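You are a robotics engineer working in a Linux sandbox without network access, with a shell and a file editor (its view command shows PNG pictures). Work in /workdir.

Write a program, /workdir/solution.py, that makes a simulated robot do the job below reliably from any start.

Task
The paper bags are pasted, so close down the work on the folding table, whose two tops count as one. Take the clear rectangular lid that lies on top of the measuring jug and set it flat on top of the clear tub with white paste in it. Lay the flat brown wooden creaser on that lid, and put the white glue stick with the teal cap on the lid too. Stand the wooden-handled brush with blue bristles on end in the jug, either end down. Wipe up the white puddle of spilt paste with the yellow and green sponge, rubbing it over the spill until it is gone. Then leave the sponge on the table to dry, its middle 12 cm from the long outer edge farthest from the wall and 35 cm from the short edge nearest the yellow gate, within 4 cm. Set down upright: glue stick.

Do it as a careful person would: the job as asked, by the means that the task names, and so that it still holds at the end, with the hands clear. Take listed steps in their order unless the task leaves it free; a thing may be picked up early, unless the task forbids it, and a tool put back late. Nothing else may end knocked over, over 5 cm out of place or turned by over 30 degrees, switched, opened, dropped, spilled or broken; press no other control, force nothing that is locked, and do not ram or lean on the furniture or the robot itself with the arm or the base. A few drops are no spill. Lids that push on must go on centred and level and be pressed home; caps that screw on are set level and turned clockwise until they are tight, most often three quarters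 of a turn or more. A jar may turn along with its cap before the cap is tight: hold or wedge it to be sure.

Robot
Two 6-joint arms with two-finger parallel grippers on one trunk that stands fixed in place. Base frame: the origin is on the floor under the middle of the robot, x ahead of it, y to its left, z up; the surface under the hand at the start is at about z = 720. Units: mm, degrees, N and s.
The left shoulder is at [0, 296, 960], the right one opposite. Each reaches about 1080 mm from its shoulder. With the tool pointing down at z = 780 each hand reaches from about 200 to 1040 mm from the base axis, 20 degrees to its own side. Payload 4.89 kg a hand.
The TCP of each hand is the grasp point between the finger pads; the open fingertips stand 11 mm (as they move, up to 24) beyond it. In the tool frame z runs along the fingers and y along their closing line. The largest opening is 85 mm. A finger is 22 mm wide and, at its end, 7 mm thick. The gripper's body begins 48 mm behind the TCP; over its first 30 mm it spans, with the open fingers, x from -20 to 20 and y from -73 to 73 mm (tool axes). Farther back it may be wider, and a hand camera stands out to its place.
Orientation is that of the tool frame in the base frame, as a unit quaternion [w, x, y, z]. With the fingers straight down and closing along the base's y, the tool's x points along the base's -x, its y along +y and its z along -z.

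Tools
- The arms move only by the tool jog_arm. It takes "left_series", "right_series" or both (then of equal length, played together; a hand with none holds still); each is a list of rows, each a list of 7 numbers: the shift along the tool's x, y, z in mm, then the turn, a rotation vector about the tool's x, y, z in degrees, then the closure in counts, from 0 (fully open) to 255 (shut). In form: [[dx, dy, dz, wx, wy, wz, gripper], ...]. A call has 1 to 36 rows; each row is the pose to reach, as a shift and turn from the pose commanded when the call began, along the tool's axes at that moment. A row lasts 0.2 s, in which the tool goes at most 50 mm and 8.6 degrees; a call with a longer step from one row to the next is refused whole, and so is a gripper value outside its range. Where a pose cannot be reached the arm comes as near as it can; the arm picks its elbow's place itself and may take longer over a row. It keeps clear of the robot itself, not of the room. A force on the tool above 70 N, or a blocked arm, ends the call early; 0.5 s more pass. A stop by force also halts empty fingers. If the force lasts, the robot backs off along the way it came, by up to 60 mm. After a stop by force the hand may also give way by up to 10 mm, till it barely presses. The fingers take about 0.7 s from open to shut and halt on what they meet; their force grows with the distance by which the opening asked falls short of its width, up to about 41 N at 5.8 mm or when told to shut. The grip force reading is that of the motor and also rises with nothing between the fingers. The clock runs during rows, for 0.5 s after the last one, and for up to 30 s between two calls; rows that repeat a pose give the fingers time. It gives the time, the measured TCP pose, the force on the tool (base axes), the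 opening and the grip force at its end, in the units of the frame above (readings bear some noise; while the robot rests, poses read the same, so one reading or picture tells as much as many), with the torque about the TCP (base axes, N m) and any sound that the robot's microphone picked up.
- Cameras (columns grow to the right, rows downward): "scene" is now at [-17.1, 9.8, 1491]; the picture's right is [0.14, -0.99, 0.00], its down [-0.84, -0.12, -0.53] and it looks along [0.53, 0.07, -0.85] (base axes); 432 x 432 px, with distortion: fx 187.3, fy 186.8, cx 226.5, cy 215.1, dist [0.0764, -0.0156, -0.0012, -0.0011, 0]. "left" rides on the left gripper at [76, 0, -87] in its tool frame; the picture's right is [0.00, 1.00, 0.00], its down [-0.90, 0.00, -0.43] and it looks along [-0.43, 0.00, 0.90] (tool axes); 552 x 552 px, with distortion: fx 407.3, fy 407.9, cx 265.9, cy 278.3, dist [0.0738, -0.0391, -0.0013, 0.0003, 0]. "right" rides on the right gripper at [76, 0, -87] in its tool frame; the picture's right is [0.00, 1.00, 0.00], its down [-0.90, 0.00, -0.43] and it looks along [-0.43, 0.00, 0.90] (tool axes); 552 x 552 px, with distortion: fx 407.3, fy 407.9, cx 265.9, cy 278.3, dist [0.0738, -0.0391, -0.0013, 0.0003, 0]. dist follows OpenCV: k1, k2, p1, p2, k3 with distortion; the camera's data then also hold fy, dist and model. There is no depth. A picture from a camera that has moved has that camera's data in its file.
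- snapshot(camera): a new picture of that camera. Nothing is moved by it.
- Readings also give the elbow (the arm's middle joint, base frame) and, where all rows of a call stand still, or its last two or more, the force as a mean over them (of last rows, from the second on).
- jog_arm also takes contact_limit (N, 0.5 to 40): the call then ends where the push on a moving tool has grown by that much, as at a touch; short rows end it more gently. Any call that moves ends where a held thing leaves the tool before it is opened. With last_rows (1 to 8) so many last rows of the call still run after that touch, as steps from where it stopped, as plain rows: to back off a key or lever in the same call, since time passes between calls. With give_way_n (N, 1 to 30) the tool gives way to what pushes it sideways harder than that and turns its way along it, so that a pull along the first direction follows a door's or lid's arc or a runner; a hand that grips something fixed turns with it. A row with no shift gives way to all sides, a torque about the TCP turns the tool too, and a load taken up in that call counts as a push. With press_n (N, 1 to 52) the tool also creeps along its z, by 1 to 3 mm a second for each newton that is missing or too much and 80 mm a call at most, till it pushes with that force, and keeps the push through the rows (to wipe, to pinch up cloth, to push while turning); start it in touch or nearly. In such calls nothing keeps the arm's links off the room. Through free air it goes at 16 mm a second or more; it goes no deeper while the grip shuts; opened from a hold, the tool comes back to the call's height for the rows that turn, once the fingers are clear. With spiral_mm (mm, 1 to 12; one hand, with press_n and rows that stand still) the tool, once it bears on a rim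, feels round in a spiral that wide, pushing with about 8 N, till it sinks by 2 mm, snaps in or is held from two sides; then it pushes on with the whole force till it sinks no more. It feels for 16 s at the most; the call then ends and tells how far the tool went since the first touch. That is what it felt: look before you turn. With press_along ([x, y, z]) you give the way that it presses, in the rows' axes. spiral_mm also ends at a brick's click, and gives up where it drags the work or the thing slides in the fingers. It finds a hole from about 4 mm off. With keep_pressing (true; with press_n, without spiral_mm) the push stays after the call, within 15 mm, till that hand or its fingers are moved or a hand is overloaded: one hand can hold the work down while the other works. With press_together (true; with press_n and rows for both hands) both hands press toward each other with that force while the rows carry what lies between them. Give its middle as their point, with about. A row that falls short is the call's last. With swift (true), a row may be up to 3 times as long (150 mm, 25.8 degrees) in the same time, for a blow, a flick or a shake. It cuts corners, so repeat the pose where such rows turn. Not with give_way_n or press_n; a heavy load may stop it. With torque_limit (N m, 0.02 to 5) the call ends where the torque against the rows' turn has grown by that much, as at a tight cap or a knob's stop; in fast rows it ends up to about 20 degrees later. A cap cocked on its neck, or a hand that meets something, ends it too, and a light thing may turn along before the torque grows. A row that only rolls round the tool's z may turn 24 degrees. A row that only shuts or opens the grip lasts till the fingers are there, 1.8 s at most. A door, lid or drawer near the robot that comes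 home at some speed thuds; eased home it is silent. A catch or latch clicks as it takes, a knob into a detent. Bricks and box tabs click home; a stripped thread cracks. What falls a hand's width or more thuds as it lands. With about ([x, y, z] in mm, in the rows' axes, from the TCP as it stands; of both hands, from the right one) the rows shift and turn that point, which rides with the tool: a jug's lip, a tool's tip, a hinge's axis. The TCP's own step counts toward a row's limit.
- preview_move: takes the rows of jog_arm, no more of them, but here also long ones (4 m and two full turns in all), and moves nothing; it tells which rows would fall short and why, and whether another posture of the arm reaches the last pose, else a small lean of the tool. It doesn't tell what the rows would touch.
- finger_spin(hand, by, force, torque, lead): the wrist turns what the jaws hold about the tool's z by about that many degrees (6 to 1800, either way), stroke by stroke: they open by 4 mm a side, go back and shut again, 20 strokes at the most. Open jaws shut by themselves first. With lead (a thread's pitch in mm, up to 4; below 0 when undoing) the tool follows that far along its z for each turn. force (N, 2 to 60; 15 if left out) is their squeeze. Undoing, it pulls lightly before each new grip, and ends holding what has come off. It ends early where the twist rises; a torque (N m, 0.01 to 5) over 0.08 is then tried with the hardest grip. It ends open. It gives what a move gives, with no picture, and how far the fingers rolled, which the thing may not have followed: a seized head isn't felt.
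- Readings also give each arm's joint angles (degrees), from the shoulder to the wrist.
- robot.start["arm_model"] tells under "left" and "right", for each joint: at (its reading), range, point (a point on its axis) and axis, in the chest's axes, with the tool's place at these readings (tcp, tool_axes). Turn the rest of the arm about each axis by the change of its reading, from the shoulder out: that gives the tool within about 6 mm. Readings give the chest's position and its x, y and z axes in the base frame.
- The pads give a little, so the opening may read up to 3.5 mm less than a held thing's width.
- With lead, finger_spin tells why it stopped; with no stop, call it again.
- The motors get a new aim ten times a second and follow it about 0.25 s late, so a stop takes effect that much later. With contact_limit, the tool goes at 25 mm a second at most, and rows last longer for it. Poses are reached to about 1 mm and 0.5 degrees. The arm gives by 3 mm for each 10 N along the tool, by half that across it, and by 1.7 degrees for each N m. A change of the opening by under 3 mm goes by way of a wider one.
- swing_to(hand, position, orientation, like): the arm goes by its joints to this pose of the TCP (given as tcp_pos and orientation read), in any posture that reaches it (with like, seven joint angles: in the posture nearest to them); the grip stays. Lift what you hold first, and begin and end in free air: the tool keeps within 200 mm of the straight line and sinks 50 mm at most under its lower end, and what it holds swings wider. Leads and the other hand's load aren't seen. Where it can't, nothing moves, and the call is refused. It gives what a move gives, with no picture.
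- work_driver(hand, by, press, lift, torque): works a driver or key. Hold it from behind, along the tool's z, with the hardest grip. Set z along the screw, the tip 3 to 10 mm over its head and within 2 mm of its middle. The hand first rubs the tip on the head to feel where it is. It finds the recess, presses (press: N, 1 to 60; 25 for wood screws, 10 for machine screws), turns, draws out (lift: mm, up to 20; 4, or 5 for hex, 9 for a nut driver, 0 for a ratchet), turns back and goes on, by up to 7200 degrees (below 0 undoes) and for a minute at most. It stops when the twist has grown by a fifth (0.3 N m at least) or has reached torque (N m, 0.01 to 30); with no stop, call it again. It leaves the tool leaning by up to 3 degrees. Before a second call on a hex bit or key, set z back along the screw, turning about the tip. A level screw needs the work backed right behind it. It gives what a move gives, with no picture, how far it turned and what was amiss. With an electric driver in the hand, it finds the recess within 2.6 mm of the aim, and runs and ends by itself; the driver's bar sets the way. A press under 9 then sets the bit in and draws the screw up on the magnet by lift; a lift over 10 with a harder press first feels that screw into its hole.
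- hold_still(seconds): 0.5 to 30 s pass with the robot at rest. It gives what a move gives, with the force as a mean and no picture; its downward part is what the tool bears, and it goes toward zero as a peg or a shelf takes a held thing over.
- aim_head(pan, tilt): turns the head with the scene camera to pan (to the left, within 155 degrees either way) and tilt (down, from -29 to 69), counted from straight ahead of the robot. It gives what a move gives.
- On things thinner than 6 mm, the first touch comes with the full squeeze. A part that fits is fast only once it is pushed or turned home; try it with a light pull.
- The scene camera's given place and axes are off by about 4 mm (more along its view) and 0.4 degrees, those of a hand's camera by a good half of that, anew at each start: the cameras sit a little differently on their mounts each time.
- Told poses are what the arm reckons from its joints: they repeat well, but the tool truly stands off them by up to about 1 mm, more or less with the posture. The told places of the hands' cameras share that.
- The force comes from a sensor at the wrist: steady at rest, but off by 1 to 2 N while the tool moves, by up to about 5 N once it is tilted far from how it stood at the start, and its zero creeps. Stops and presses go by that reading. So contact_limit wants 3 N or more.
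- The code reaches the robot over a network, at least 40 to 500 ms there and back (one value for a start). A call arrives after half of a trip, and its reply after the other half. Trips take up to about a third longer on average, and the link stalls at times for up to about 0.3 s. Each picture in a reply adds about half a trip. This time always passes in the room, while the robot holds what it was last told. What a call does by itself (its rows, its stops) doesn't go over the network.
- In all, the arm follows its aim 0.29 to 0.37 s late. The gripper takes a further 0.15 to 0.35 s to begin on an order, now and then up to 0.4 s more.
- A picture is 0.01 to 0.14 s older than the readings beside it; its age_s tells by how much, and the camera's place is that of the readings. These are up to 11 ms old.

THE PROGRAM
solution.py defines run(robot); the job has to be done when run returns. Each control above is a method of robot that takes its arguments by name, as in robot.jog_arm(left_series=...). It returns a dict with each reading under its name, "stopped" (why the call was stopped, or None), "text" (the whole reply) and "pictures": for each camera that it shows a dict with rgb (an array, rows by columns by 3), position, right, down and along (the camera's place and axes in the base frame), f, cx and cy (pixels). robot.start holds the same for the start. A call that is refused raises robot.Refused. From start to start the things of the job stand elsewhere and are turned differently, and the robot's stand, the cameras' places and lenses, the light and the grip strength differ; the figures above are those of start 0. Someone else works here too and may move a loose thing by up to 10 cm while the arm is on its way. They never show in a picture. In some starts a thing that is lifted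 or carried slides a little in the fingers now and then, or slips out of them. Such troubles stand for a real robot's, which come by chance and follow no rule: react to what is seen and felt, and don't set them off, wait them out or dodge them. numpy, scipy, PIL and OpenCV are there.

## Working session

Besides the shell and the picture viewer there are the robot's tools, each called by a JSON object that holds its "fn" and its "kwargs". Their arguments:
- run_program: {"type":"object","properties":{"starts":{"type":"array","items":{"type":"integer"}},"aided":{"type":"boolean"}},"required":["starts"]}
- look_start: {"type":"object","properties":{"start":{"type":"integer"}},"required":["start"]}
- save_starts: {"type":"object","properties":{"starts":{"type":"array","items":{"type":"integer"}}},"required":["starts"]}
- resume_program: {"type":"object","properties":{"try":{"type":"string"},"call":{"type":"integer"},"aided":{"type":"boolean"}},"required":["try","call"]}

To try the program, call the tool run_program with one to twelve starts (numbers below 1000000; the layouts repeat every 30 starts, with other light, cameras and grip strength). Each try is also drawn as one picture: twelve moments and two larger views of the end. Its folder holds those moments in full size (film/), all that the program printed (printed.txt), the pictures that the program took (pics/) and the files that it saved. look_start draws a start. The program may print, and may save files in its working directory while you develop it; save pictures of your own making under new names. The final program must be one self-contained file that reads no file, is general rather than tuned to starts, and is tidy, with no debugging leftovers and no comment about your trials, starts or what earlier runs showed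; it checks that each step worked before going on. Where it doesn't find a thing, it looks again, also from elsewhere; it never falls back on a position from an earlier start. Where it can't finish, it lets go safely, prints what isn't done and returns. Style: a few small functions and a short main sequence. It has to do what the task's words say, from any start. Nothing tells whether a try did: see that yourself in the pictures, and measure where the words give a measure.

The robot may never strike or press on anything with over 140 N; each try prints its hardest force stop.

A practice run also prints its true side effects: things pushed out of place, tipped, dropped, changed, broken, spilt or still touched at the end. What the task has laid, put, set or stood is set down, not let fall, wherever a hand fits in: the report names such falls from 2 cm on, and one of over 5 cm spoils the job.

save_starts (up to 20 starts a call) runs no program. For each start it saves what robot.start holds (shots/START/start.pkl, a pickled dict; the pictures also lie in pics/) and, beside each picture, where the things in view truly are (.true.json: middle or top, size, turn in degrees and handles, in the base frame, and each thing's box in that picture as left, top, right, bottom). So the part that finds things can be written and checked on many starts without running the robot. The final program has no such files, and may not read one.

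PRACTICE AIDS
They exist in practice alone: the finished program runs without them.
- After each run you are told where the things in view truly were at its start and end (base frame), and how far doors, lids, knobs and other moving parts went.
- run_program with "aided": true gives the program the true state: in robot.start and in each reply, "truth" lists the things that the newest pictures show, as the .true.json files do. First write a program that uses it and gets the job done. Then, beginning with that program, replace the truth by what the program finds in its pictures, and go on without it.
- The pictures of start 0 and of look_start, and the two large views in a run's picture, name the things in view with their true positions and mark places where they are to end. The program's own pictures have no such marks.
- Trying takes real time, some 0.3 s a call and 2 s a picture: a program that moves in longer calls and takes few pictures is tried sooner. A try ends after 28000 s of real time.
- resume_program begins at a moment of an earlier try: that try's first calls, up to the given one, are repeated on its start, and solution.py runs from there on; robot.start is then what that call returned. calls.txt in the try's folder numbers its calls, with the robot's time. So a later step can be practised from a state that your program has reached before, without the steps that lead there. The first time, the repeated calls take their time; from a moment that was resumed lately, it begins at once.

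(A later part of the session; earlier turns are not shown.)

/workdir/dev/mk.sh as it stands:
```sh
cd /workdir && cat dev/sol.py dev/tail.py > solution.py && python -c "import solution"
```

View /workdir/dev/a.png

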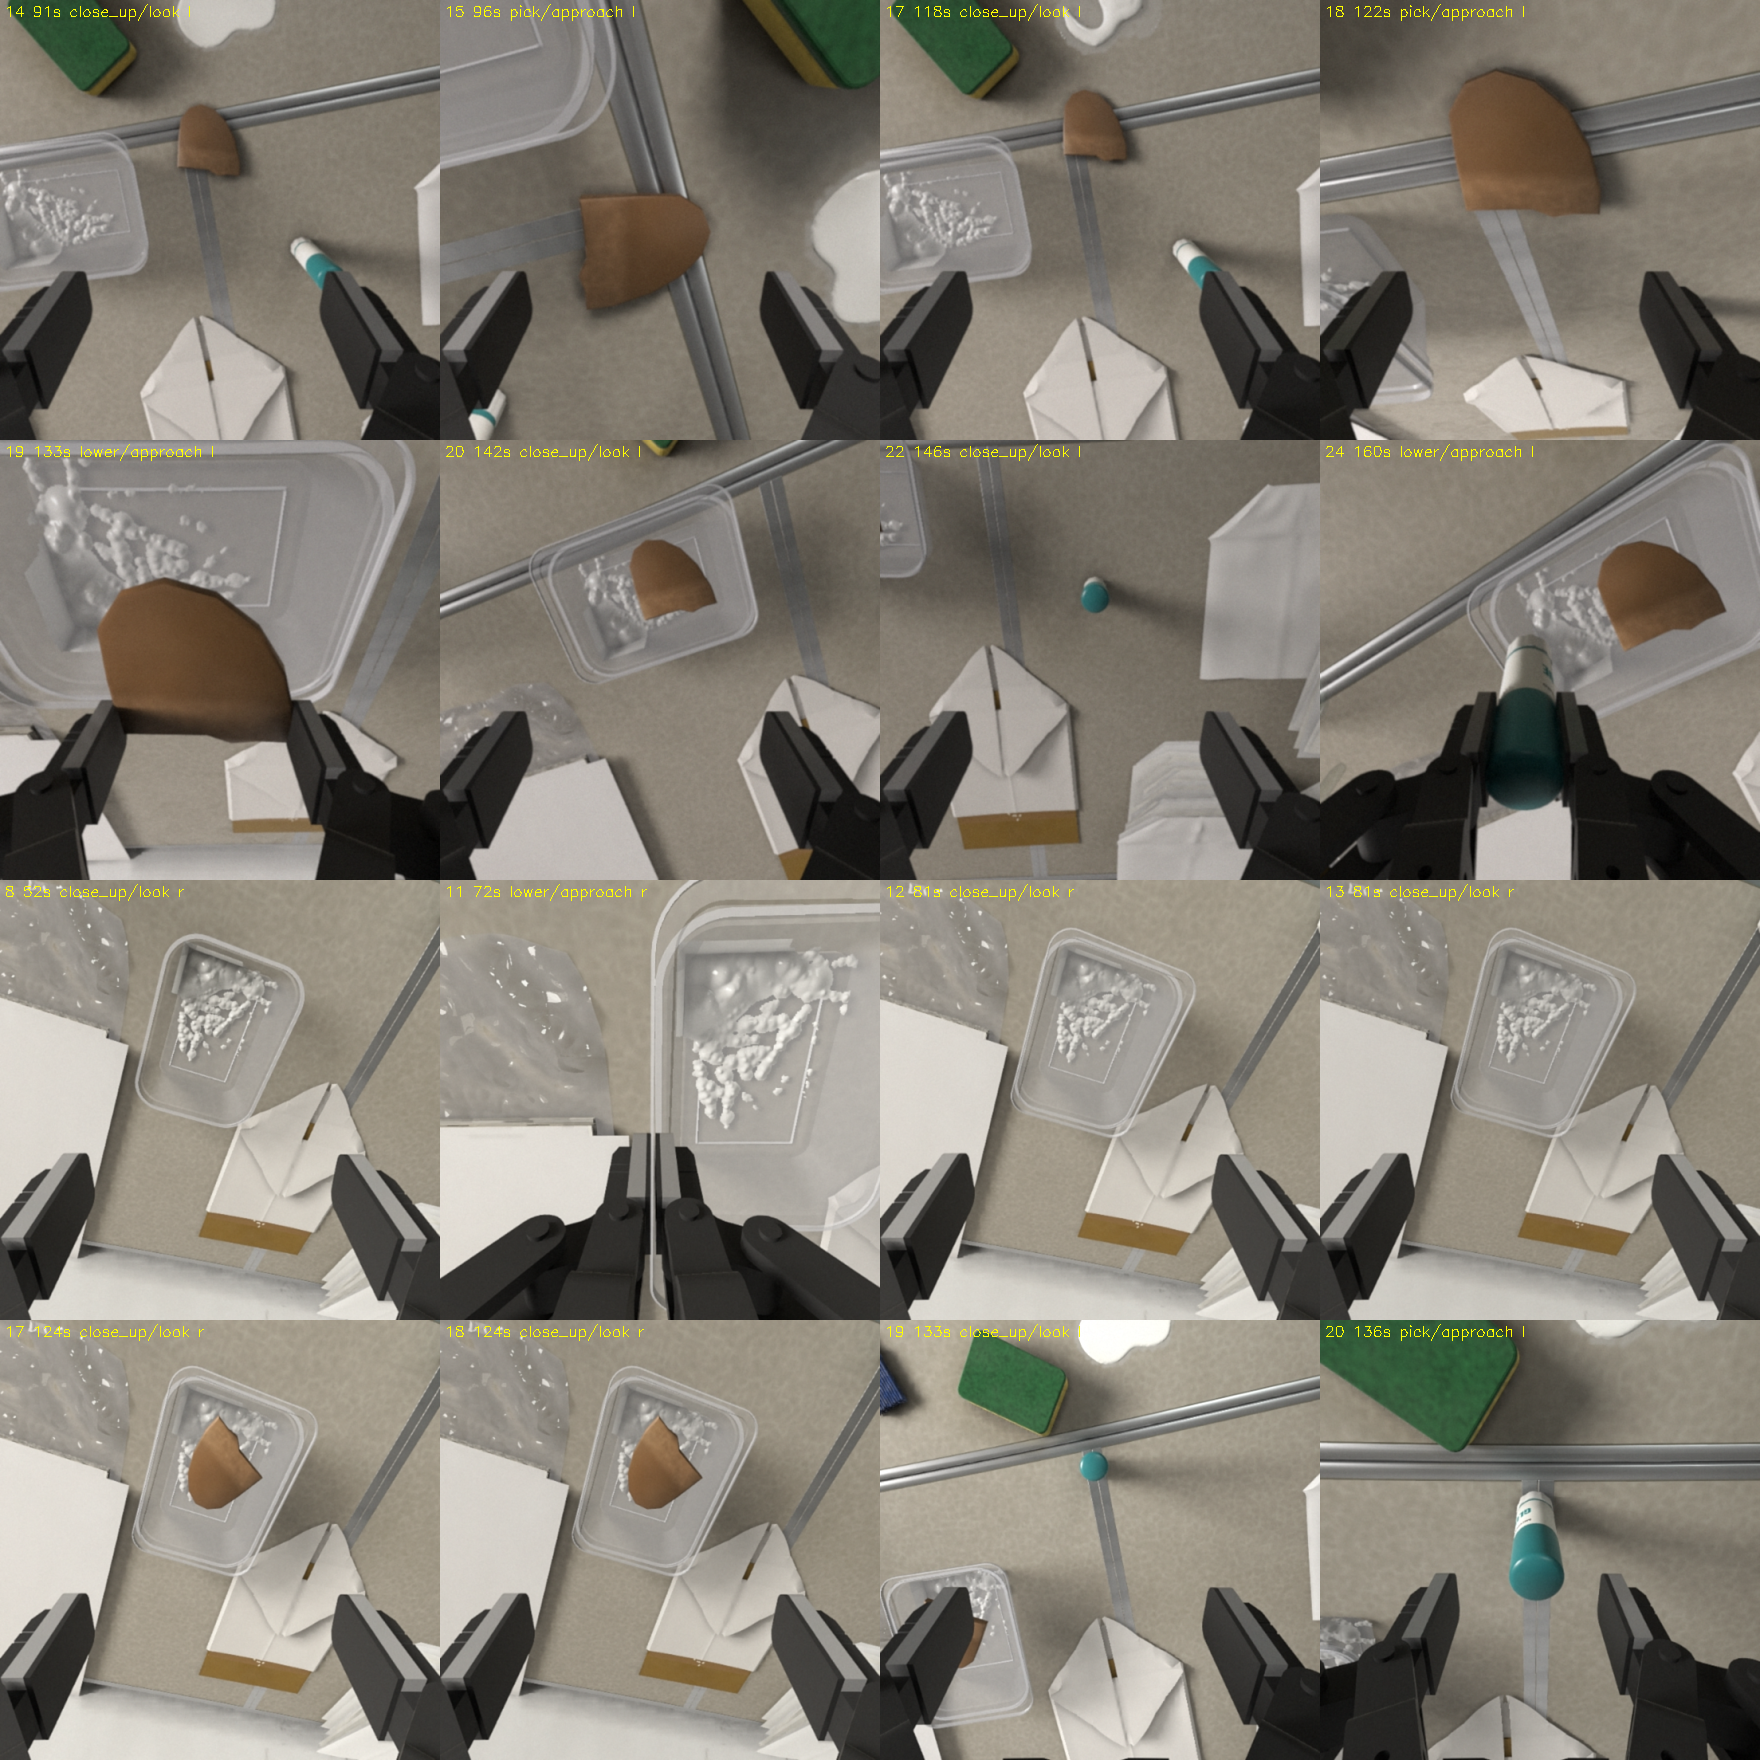

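```bash
cd /workdir && sh dev/mk.sh && cat dev/sol.py | sed -n 1,480p
```

```text
"""Closes down the paper-bag work: lid on the tub, creaser and glue stick on the lid, brush in the jug,
spill wiped up, sponge laid out to dry.

Lengths are in mm and angles in degrees. A point in plan is a complex number x + iy. A pose is
[x, y, z, yaw, pitch]. A hand's own frame has z toward the wrist and y along the closing line, so at
yaw 0 and pitch 0 it points down, and pitch swings its fingers forward.
"""
from collections import namedtuple
from dataclasses import dataclass
from itertools import cycle, product, takewhile

import cv2
import numpy as np
from scipy import fft, ndimage, optimize
from scipy.spatial.transform import Rotation

TABLE = 720.0
TUB_RIM = TABLE + 53
LID_FLOOR = TUB_RIM + 3.5
JUG_FLOOR = TABLE + 4
JUG_RIM = TABLE + 145
PAPER_TOP = TABLE + 130
FREE_AIR = TABLE + 255
TABLE_SIZE = 854 + 1200j
DRYING_SPOT = 120 + 350j
CAMERA = np.array([-76.0, 0.0, 87.0])
STATIONS = (520 - 300j, 690 - 110j, 520 + 170j, 770 + 300j)
DROP = 40
TRIES = 6


class Mishap(Exception):
    """Something went wrong that another try may mend."""


class Stuck(Exception):
    """Something went wrong that another try will not mend."""


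# Geometry

def unit(angle):
    return np.exp(1j * np.radians(angle))


def wrap(angle, period=360):
    return (angle + period / 2) % period - period / 2


def flat(points):
    return points[..., 0] + 1j * points[..., 1]


def solid(xy, z):
    xy, z = np.broadcast_arrays(xy, z)
    return np.stack([xy.real, xy.imag, z], -1)


def pose_at(xy, z, yaw=0.0, pitch=0.0):
    return np.array([xy.real, xy.imag, z, yaw, pitch], float)


def raised(pose, height):
    return pose + [0, 0, height, 0, 0]


def axes(pose):
    a, b = unit(pose[3:])
    return np.array([[a.real * b.real, -a.imag, -a.real * b.imag],
                     [a.imag * b.real, a.real, -a.imag * b.imag],
                     [b.imag, 0, b.real]])


def placed(pose, points):
    """Takes points from the frame of a pose into the base frame."""
    return pose[:3] + np.asarray(points) @ axes(pose).T


def anchored(point, target):
    """The pose, turned like the target, whose own point lies at the target."""
    return np.r_[placed(target, -np.asarray(point)), target[3:]]


def within(pose, xy):
    """Takes points in plan into the frame of a level pose."""
    return (xy - flat(pose)) / unit(pose[3])


def resampled(ring, step):
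    ring = np.r_[ring, ring[0]]
    run = np.r_[0, np.cumsum(abs(np.diff(ring)))]
    return np.interp(np.arange(0, run[-1], step), run, ring)


def rounded(length, width, radius, step=2.0):
    turn = unit(np.arange(90.5, 450))
    corners = (length / 2 - radius) * np.sign(turn.real) + 1j * (width / 2 - radius) * np.sign(turn.imag)
    return resampled(corners + radius * turn, step)


def circle(radius, step=2.0):
    return rounded(2 * radius, 2 * radius, radius, step)


def prism(outline, *heights):
    return np.vstack([solid(outline, z) for z in heights])


def tip(opening):
    """How far the fingertips stand beyond the TCP."""
    return np.sqrt(57.15 ** 2 - (opening / 2 - 6.4) ** 2) - 33.1


def hand_boxes(opening):
    """Opposite corners of each finger's pad and knuckle, then of the palm, the wrist and the camera."""
    y, z = opening / 2, -tip(opening)
    finger = np.array([[[-12, y, z], [12, y + 9, z + 38]], [[-20, y, z + 38], [20, y + 30, 60]]])
    body = [[[-20, -70, 48], [20, 70, 78]], [[-45, -50, 78], [45, 50, 250]], [[-100, -25, 65], [-40, 25, 115]]]
    return np.concatenate([finger, finger * [1, -1, 1], body])


def clearance(cloud, pose, boxes):
    """How far a cloud of points keeps from boxes that ride with a pose; below 0 it reaches into them."""
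    local = ((cloud - pose[:3]) @ axes(pose))[:, None]
    return (abs(local - boxes.mean(1)) - np.ptp(boxes, axis=1) / 2).max(2).min(initial=np.inf)


# The things

Grip = namedtuple("Grip", "pose cost")
Ring = namedtuple("Ring", "line height shine step", defaults=(0, None))
Sighting = namedtuple("Sighting", "score form pose")


@dataclass(eq=False)
class Form:
    """One way in which a thing can rest, in its own frame, whose origin is on what carries it."""
    outline: np.ndarray
    height: float
    levels: tuple = (TABLE,)     # heights at which it may rest
    yaws: range = range(0, 360, 2)
    rings: tuple = ()            # a colourless thing is known by these ...
    quality: float = 0.45        # ... if they stand out this well
    hues: tuple = ()             # a coloured thing is known by these ranges of hue ...
    marks: np.ndarray = None     # ... on a body with these corners ...
    pale: tuple = None           # ... and perhaps a white spot here
    grips: tuple = ()
    width: float = 0.0           # between the pads while it is held
    opening: float = 85.0
    soft: bool = False
    thin: bool = False           # is taken with the fingertips down on what it lies on
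    foot: tuple = None           # the end to stand it on, if it is to be turned up


def grips(width, spots, depth, yaws, pitches, cost=0):
    """Hand poses whose pads, shut to a width, close on a spot with their lowest corner at a depth."""
    found = []
    for spot, yaw, pitch in product(spots, yaws, pitches):
        lean = unit(pitch).imag
        tips = pose_at(spot + 12 * lean * unit(yaw), depth + 11 * abs(lean), yaw, pitch)
        found.append(Grip(anchored([0, 0, -tip(width)], tips), cost + abs(pitch - pitches[0]) * 4))
    return found


def table_form():
    """The right-hand end of the front top, with its rail; the origin is 125 + 150i from the outer corner."""
    rails = [rounded(250 - 2 * inset, 1200 - 2 * inset, 42 - inset, 3) + 450j for inset in (0, 11)]
    return Form(None, 0, yaws=range(-12, 13), rings=[Ring(rail[rail.imag < 150], 0) for rail in rails], quality=0.35)


def creaser_form(side):
    outline = np.array([-24 + 33j, 4 + 34j, 26 + 33j, 37 + 25j, 42 + 13j, 38 - 1j, 28 - 15j, 13 - 24j, -10 - 33j, -26 - 35j])
    outline = outline.real + 1j * side * outline.imag
    across = grips(67, [-15 - 1j * side], 0.5, (0, 180), (0, 10, -10, 20, -20))
    lengthwise = grips(67, [8 + 12j * side], 0.5, (90, 270), (0, 15, -15), cost=600)
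    return Form(outline, 9, (TABLE, LID_FLOOR), hues=[(303, 335)], marks=prism(outline * 0.96, 0, 6),
                grips=across + lengthwise, width=67, thin=True)


def glue_forms():
    ring = circle(11.5, 6)
    lying_cap = np.vstack([np.c_[np.full(len(ring), x), ring.real, ring.imag + 12.5] for x in (9, 47)])
    common = dict(levels=(TABLE, LID_FLOOR), hues=[(158, 190)], width=25, opening=55)
    return [Form(circle(12.5, 8), 97, yaws=range(1), marks=prism(ring, 58, 95),
                 grips=grips(25, [0], 59, range(0, 360, 15), (0, 15, 30)), **common),
            Form(rounded(97, 25, 1, 8), 25, marks=lying_cap, pale=(-15, 0, 20), foot=(-48.5, 0, 12.5),
                 grips=grips(25, [26], 3, (0,), (-45, -35)), **common)]


def sponge_form(width, height):
    outline = rounded(96, width, 10, 8)
    return Form(outline, height, yaws=range(0, 180, 2), hues=[(192, 288)], marks=prism(outline, 4, height),
                grips=grips(0.73 * width, [0], height - 22, (0, 180), (0,)), width=0.73 * width, soft=True)


def brush_form():
    outline = np.array([103 + 7j, -50 + 17j, -103 + 17j, -103 - 17j, -50 - 17j, 103 - 7j])
    holds = grips(17, [82], 1, (0,), (-30, -15, -45)) + grips(17, [66], 1, (0,), (-30, -15, -45), cost=80)
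    return Form(outline, 11, hues=[(95, 140), (292, 325)], marks=prism(outline, 2, 9), foot=(-103, 0, 5.5),
                grips=holds, width=17, opening=44, thin=True)


FORMS = {
    "table": [table_form()],
    "tub": [Form(rounded(172, 127, 29, 10), 53, yaws=range(0, 180, 3), rings=[Ring(rounded(172, 127, 29), 53, 0.5)])],
    "lid": [Form(rounded(183, 133, 22, 10), 7, (JUG_RIM, TUB_RIM, TABLE), range(0, 180, 3),
                 rings=[Ring(rounded(181.5, 132, 21), 6.5, 0.5)],
                 grips=grips(2.4, [65j, -65j], 3.8, (0, 180), (0,)), width=2.4, opening=26, thin=True)],
    "jug": [Form(circle(63, 10), 145, yaws=range(1), quality=0.27,
                 rings=[Ring(circle(60.5), 145, step=(350, -350, 0)), Ring(circle(48.5), 2, step=(-20, -20, -20))])],
    "creaser": [creaser_form(1), creaser_form(-1)],
    "glue stick": glue_forms(),
    "brush": [brush_form()],
    "sponge": [sponge_form(66, 35), sponge_form(36, 65)],
}
HOSTS = {"lid": "tub", "creaser": "lid", "glue stick": "lid", "brush": "jug"}


def cloud(sighting):
    """Points that fill the room a thing takes up, down to the table."""
    ring = resampled(sighting.form.outline, 12)
    top = placed(sighting.pose, solid(np.r_[ring, ring[::2] / 2, 0], sighting.form.height))
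    points = np.vstack([top - [0, 0, depth] for depth in range(0, 225, 25)])
    return points[points[:, 2] > TABLE]


# Seeing

class View:
    """A picture from a hand's camera, tied to the room."""

    def __init__(self, picture, screens):
        self.eye = np.asarray(picture["position"], float)
        self.axes = np.array([picture[key] for key in ("right", "down", "along")], float)
        self.lens = np.array([[picture["f"], 0, picture["cx"]], [0, picture["fy"], picture["cy"]], [0, 0, 1]])
        self.distortion = np.asarray(picture["dist"], float)
        self.tone = np.log(cv2.GaussianBlur(picture["rgb"].astype(np.float32), (0, 0), 0.6) + 8)
        red, green, blue = np.moveaxis(self.tone, 2, 0)
        tint, lit = red - green + 1j * (blue - green), green >= np.median(green)
        tint -= np.median(tint.real[lit]) + 1j * np.median(tint.imag[lit])
        self.hue = np.where((abs(tint) > 0.19) & (green > 3.3), np.angle(tint, deg=True) % 360, 0)
        hidden = np.pad(np.zeros(np.subtract(green.shape, 2), np.uint8), 1, constant_values=1)
        for corners in screens:
            cv2.fillConvexPoly(hidden, cv2.convexHull(self.pixels(corners).astype(np.int32)), 1)
        self.tone[hidden > 0] = np.nan
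        self.cut = ndimage.binary_dilation(hidden, iterations=4)

    def pixels(self, points):
        local = (points - self.eye) @ self.axes.T
        x, y = np.moveaxis(np.clip(local[..., :2] / np.maximum(local[..., 2:], 1e-3), -1.2, 1.2), -1, 0)
        k1, k2, p1, p2, k3 = self.distortion
        r = np.minimum(x * x + y * y, 1.3)
        gain = 1 + r * (k1 + r * (k2 + r * k3))
        bent = [x * gain + 2 * p1 * x * y + p2 * (r + 2 * x * x), y * gain + p1 * (r + 2 * y * y) + 2 * p2 * x * y]
        return (np.stack(bent, -1) * np.diag(self.lens)[:2] + self.lens[:2, 2]).astype(np.float32)

    def cast(self, pixels, z):
        """Where the rays through pixels meet a level."""
        straight = cv2.undistortPoints(np.asarray(pixels, float).reshape(-1, 1, 2), self.lens, self.distortion)[:, 0]
        rays = np.c_[straight, np.ones(len(straight))] @ self.axes
        return flat(self.eye) + flat(rays) * (z - self.eye[2]) / np.minimum(rays[:, 2], -0.05)

    def tones(self, xy, z):
        """Log colours of a 2-D array of points on a level; NaN where they are out of sight."""
        return cv2.remap(self.tone, self.pixels(solid(xy, z)), None, cv2.INTER_LINEAR, borderValue=(np.nan,) * 3)

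    def blobs(self, hues):
        """The borders of the patches that have these hues, as pixels."""
        mask = np.any([(self.hue > low) & (self.hue < high) for low, high in hues], 0)
        mask = ndimage.binary_opening(ndimage.binary_closing(mask, iterations=2))
        borders = cv2.findContours(mask.astype(np.uint8), cv2.RETR_EXTERNAL, cv2.CHAIN_APPROX_NONE)[0]
        return [border[:, 0] for border in borders if len(border) > 40]


def grid(centre, half, step=1):
    steps = np.arange(-half, half, step)
    return centre + steps[:, None] + 1j * steps


def line_field(tones, shine):
    """For each point, how clearly a line runs through it (0 to 1), at twice the angle of its normal."""
    tones = cv2.GaussianBlur(tones, (0, 0), 0.8)
    field, power = 0, 1
    for channel in (tones.mean(2) / 0.01, (tones[..., 2] - tones[..., 0]) / 0.006):
        dx, dy = np.nan_to_num(np.gradient(channel))
        field, power = field + (dx + 1j * dy) ** 2, power + dx ** 2 + dy ** 2
    edge = ndimage.gaussian_filter(field, 1) / ndimage.gaussian_filter(power, 1)
    xx, xy, yy = [ndimage.gaussian_filter(tones[..., 2], 1.3, (2 - k, k), truncate=3) for k in range(3)]
    ridge = np.nan_to_num((yy - xx - 2j * xy) * (xx + yy < 0) / 0.01)
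    field = (1 - shine) * edge + shine * ridge / np.sqrt(1 + abs(ridge) ** 2)
    return np.where(np.isnan(tones[..., 0]), np.nan, field)


def step_field(tones, mix):
    """For each point, how clearly a mix of the colours takes a faint step there (0 to 1), and which way is up."""
    dx, dy = np.gradient(cv2.GaussianBlur(tones @ np.float32(mix), (0, 0), 1.8))
    return (dx + 1j * dy) * (2 / (1 + dx ** 2 + dy ** 2))


def ring_layer(view, ring, points, level):
    """The field in which a ring shows, its line, and what the field should be along that line."""
    tones, normals = view.tones(points, level + ring.height), -1j * np.exp(1j * np.angle(np.gradient(ring.line)))
    if ring.step:
        return step_field(tones, ring.step), ring.line, normals
    return line_field(tones, ring.shine), ring.line, normals ** 2


def ring_votes(field, ring, normals, yaws):
    """How well a ring fits a field at every yaw and every second point."""
    spectrum = fft.fft2(ndimage.gaussian_filter(np.nan_to_num(field), 1.2)[::2, ::2].astype(np.complex64))
    votes = []
    for turn in unit(yaws):
        stamp, at = np.zeros_like(spectrum), np.round(ring * turn / 2)
        np.add.at(stamp, (at.real.astype(int), at.imag.astype(int)), normals * turn ** 2)
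        votes.append(fft.ifft2(spectrum * fft.fft2(stamp).conj()).real)
    return np.array(votes)


def match_rings(view, form, level, centre, radius, yaws, share):
    """Yields sightings of a colourless thing, scored by the weaker half of its lines."""
    half = 2 * fft.next_fast_len(int(radius + max(abs(ring.line).max() for ring in form.rings)) // 2 + 4)
    layers = [ring_layer(view, ring, grid(centre, half), level) for ring in form.rings]
    votes, shifts = sum(ring_votes(*layer, yaws) for layer in layers), grid(0, half, 2)
    best = votes.max(0) * (abs(shifts) <= radius)
    peaks = np.argwhere((best == ndimage.maximum_filter(best, 5)) & (best > 0))

    def support(fit):
        turn, size, parts = unit(fit[2]), 1 + 0.025 * np.tanh(fit[3] / 3), []
        for field, ring, normals in layers:
            at = ring * turn * size + flat(fit) + half * (1 + 1j)
            parts.append((ndimage.map_coordinates(field, [at.real, at.imag], order=1) / (normals * turn ** 2)).real)
        return np.concatenate(parts)

    for i, j in peaks[np.argsort(-best[tuple(peaks.T)])[:4]]:
        fit = np.array([shifts[i, j].real, shifts[i, j].imag, yaws[votes[:, i, j].argmax()], 0.0])
        fit = max(fit + np.array(list(product((-1.5, 0, 1.5), repeat=4))), key=lambda q: np.nansum(support(q)))
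        options = dict(initial_simplex=np.vstack([fit, fit + np.eye(4)]), xatol=0.1, fatol=0.2)
        fit = optimize.minimize(lambda q: -np.nansum(support(q)), fit, method="Nelder-Mead", options=options).x
        along = support(fit)
        shown = along[~np.isnan(along)]
        if len(shown) > share * len(along):
            weaker = np.sort(ndimage.uniform_filter1d(shown, 15, mode="wrap"))[:len(shown) // 2]
            yield Sighting(weaker.clip(0).mean() / form.quality, form, pose_at(centre + flat(fit), level, fit[2]))


def match_blobs(view, form, level, yaws, share):
    """Yields sightings of a coloured thing, scored by how well its shadow fits a patch in all directions."""
    ways, turns, eye = unit(np.arange(0, 360, 10)), unit(yaws)[:, None], flat(view.eye)
    spread = (view.eye[2] - level) / (view.eye[2] - level - form.marks[:, 2])
    for blob in view.blobs(form.hues):
        border = view.cast(blob, level)
        extents = (border[:, None] / ways).real
        whole = ~view.cut[blob[:, 1], blob[:, 0]][extents.argmax(0)]
        if whole.mean() < share:
            continue
        centres = np.full(turns.shape, border.mean())
        for _ in range(8):
            shadow = eye + (centres + turns * flat(form.marks) - eye) * spread
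            excess = extents.max(0) - (shadow[..., None] / ways).real.max(1)
            excess = np.where(whole, excess, np.maximum(excess, 0))
            centres += 2 * (excess * ways).mean(1, keepdims=True) / spread.mean()
        error = np.sqrt((excess ** 2).sum(1) / whole.sum())
        if form.pale:
            spot = view.tones(centres + turns * form.pale[0], level + form.pale[2])[:, 0, 2]
            error += 2 * np.nan_to_num(np.fmax.reduce(spot) - spot, nan=1)
        best = error.argmin()
        yield Sighting(3.5 / error[best], form, pose_at(centres[best, 0], level, yaws[best]))


def sightings(view, form, level, centre, radius, yaws, share):
    """Good matches of a form near a point, of which at least a share is in sight."""
    yaws = np.array(yaws, float)
    found = (match_rings(view, form, level, centre, radius, yaws, share) if form.rings
             else match_blobs(view, form, level, yaws, share))
    return [s for s in found if s.score > 1 and abs(flat(s.pose) - centre) <= radius]


def white_patches(view, points, usable):
    """Yields the patches on a grid of points of the table that are much lighter than it, and if each is whole."""
    blue = np.where(usable, view.tones(points, TABLE)[..., 2], np.nan)
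    if np.isnan(blue).all():
        return
    labels, count = ndimage.label(ndimage.binary_opening(blue > np.nanpercentile(blue, 35) + 0.25))
    cut = set(labels[ndimage.binary_dilation(np.isnan(blue), iterations=2)])
    for label in range(1, count + 1):
        yield points[labels == label], label not in cut


# Moving

class Arm:
    """One arm, moved by poses in the base frame."""

    def __init__(self, robot, side):
        self.robot, self.side, self.readings = robot, side, dict(robot.start)
        self.sign = 1 if side == "left" else -1
        self.base = 60 + 420j * self.sign
        self.opening = 85.0
        self.load = None

    def read(self, name):
        return self.readings[f"{self.side}_{name}"]

    def frame(self):
        return Rotation.from_quat(np.roll(self.read("orientation"), -1)).as_matrix()

    def pose(self):
        frame, joints = self.frame(), self.read("joint angles")
        yaw = np.angle(flat(frame[:, 1]) / 1j, deg=True)
        pitch = np.degrees(np.arctan2((flat(frame[:, 2]) / unit(yaw)).real, -frame[2, 2]))
        wound = self.sign * (joints[6] - joints[0])
        return np.array([*self.read("tcp_pos"), wound + wrap(yaw - wound), pitch])

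    def azimuth(self, xy):
        """The direction of the upright plane in which the arm bends to bring its wrist to a point."""
        away = xy - self.base
        return np.angle(away, deg=True) + self.sign * np.degrees(np.arcsin(134 / max(abs(away), 134)))

    def wound(self, pose):
        """The same pose, with the yaw at which the wrist is least twisted."""
        azimuth = self.azimuth(flat(placed(pose, [0, 0, 242])))
        return np.r_[pose[:3], azimuth + wrap(pose[3] - azimuth), pose[4]]

    def slack(self, pose):
        """About how far a pose is inside the arm's reach, the wrist's twist and the room left by the trunk."""
        wrist = placed(pose, [0, 0, 242])
        azimuth = self.azimuth(flat(wrist))
        link = np.cross(solid(1j * unit(azimuth), 0), axes(pose)[:, 2])
        end = wrist - 100 * link / np.linalg.norm(link)
        reach = np.hypot(((flat(end) - self.base) / unit(azimuth)).real, end[2] - 960)
        return min(817 - reach, 2 * (168 - abs(pose[3] - azimuth)), abs(flat(wrist)) - 200)

    def drawn_in(self, pose):
        """The pose, drawn toward the shoulder if it is just out of reach."""
        inward = -unit(self.azimuth(flat(pose)))
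        nearer = (pose + pose_at(inward * distance, 0) for distance in range(0, 200, 5))
        return next((p for p in nearer if self.slack(p) > 0), pose)

    def jog(self, rows, **options):
        counts = int(round(255 * (1 - self.opening / 85)))
        series = [[*map(float, row), counts] for row in rows]
        self.readings.update(self.robot.jog_arm(**{f"{self.side}_series": series}, **options))
        return self.readings["stopped"]

    def move(self, *poses, step=45, **options):
        """Follows straight lines through poses and tells why it stopped early, if it did."""
        path = [self.pose()]
        for pose in poses:
            change = pose - path[-1]
            count = np.ceil(max(np.linalg.norm(change[:3]) / step, np.hypot(*change[3:]) / 7.5, 1))
            path += list(np.linspace(path[-1], pose, int(count) + 1)[1:])
        path = path[1:] + path[-1:]
        while path:
            here, frame = self.pose(), self.frame()
            part = path[:1] + list(takewhile(lambda p: np.hypot(*(p[3:] - here[3:])) < 170, path[1:36]))
            turns = Rotation.from_matrix([frame.T @ axes(p) * [-1, 1, -1] for p in part]).as_rotvec(degrees=True)
            stopped = self.jog(np.c_[(np.array(part)[:, :3] - here[:3]) @ frame, turns], **options)
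            if self.load and self.is_empty():
                raise Mishap(f"the {self.load.name} slipped out of the fingers")
            if stopped:
                return stopped
            path = path[len(part):]

    def go(self, *poses, step=45):
        """Moves through free air and makes sure of arriving."""
        if self.move(*poses, step=step) or np.linalg.norm(self.pose() - poses[-1]) > 10:
            raise Mishap("the arm did not get where it was sent")

    def travel(self, pose):
        """Goes to a pose by way of the free air above all the things."""
        above = [self.drawn_in(raised(p, max(0, FREE_AIR - p[2]))) for p in (self.pose(), pose)]
        if np.linalg.norm(self.pose() - pose) > 9:
            self.go(*above, pose, step=30 if self.load else 45)

    def feel_down(self, pose, beyond):
        """Sinks to a pose and slowly on beyond it; tells how far above the pose it met something, or None."""
        way = [raised(pose, height) for height in np.arange(7, -beyond - 0.1, -1.4)]
        return self.pose()[2] - pose[2] if self.move(*way, contact_limit=4) else None

    def set_opening(self, opening):
```

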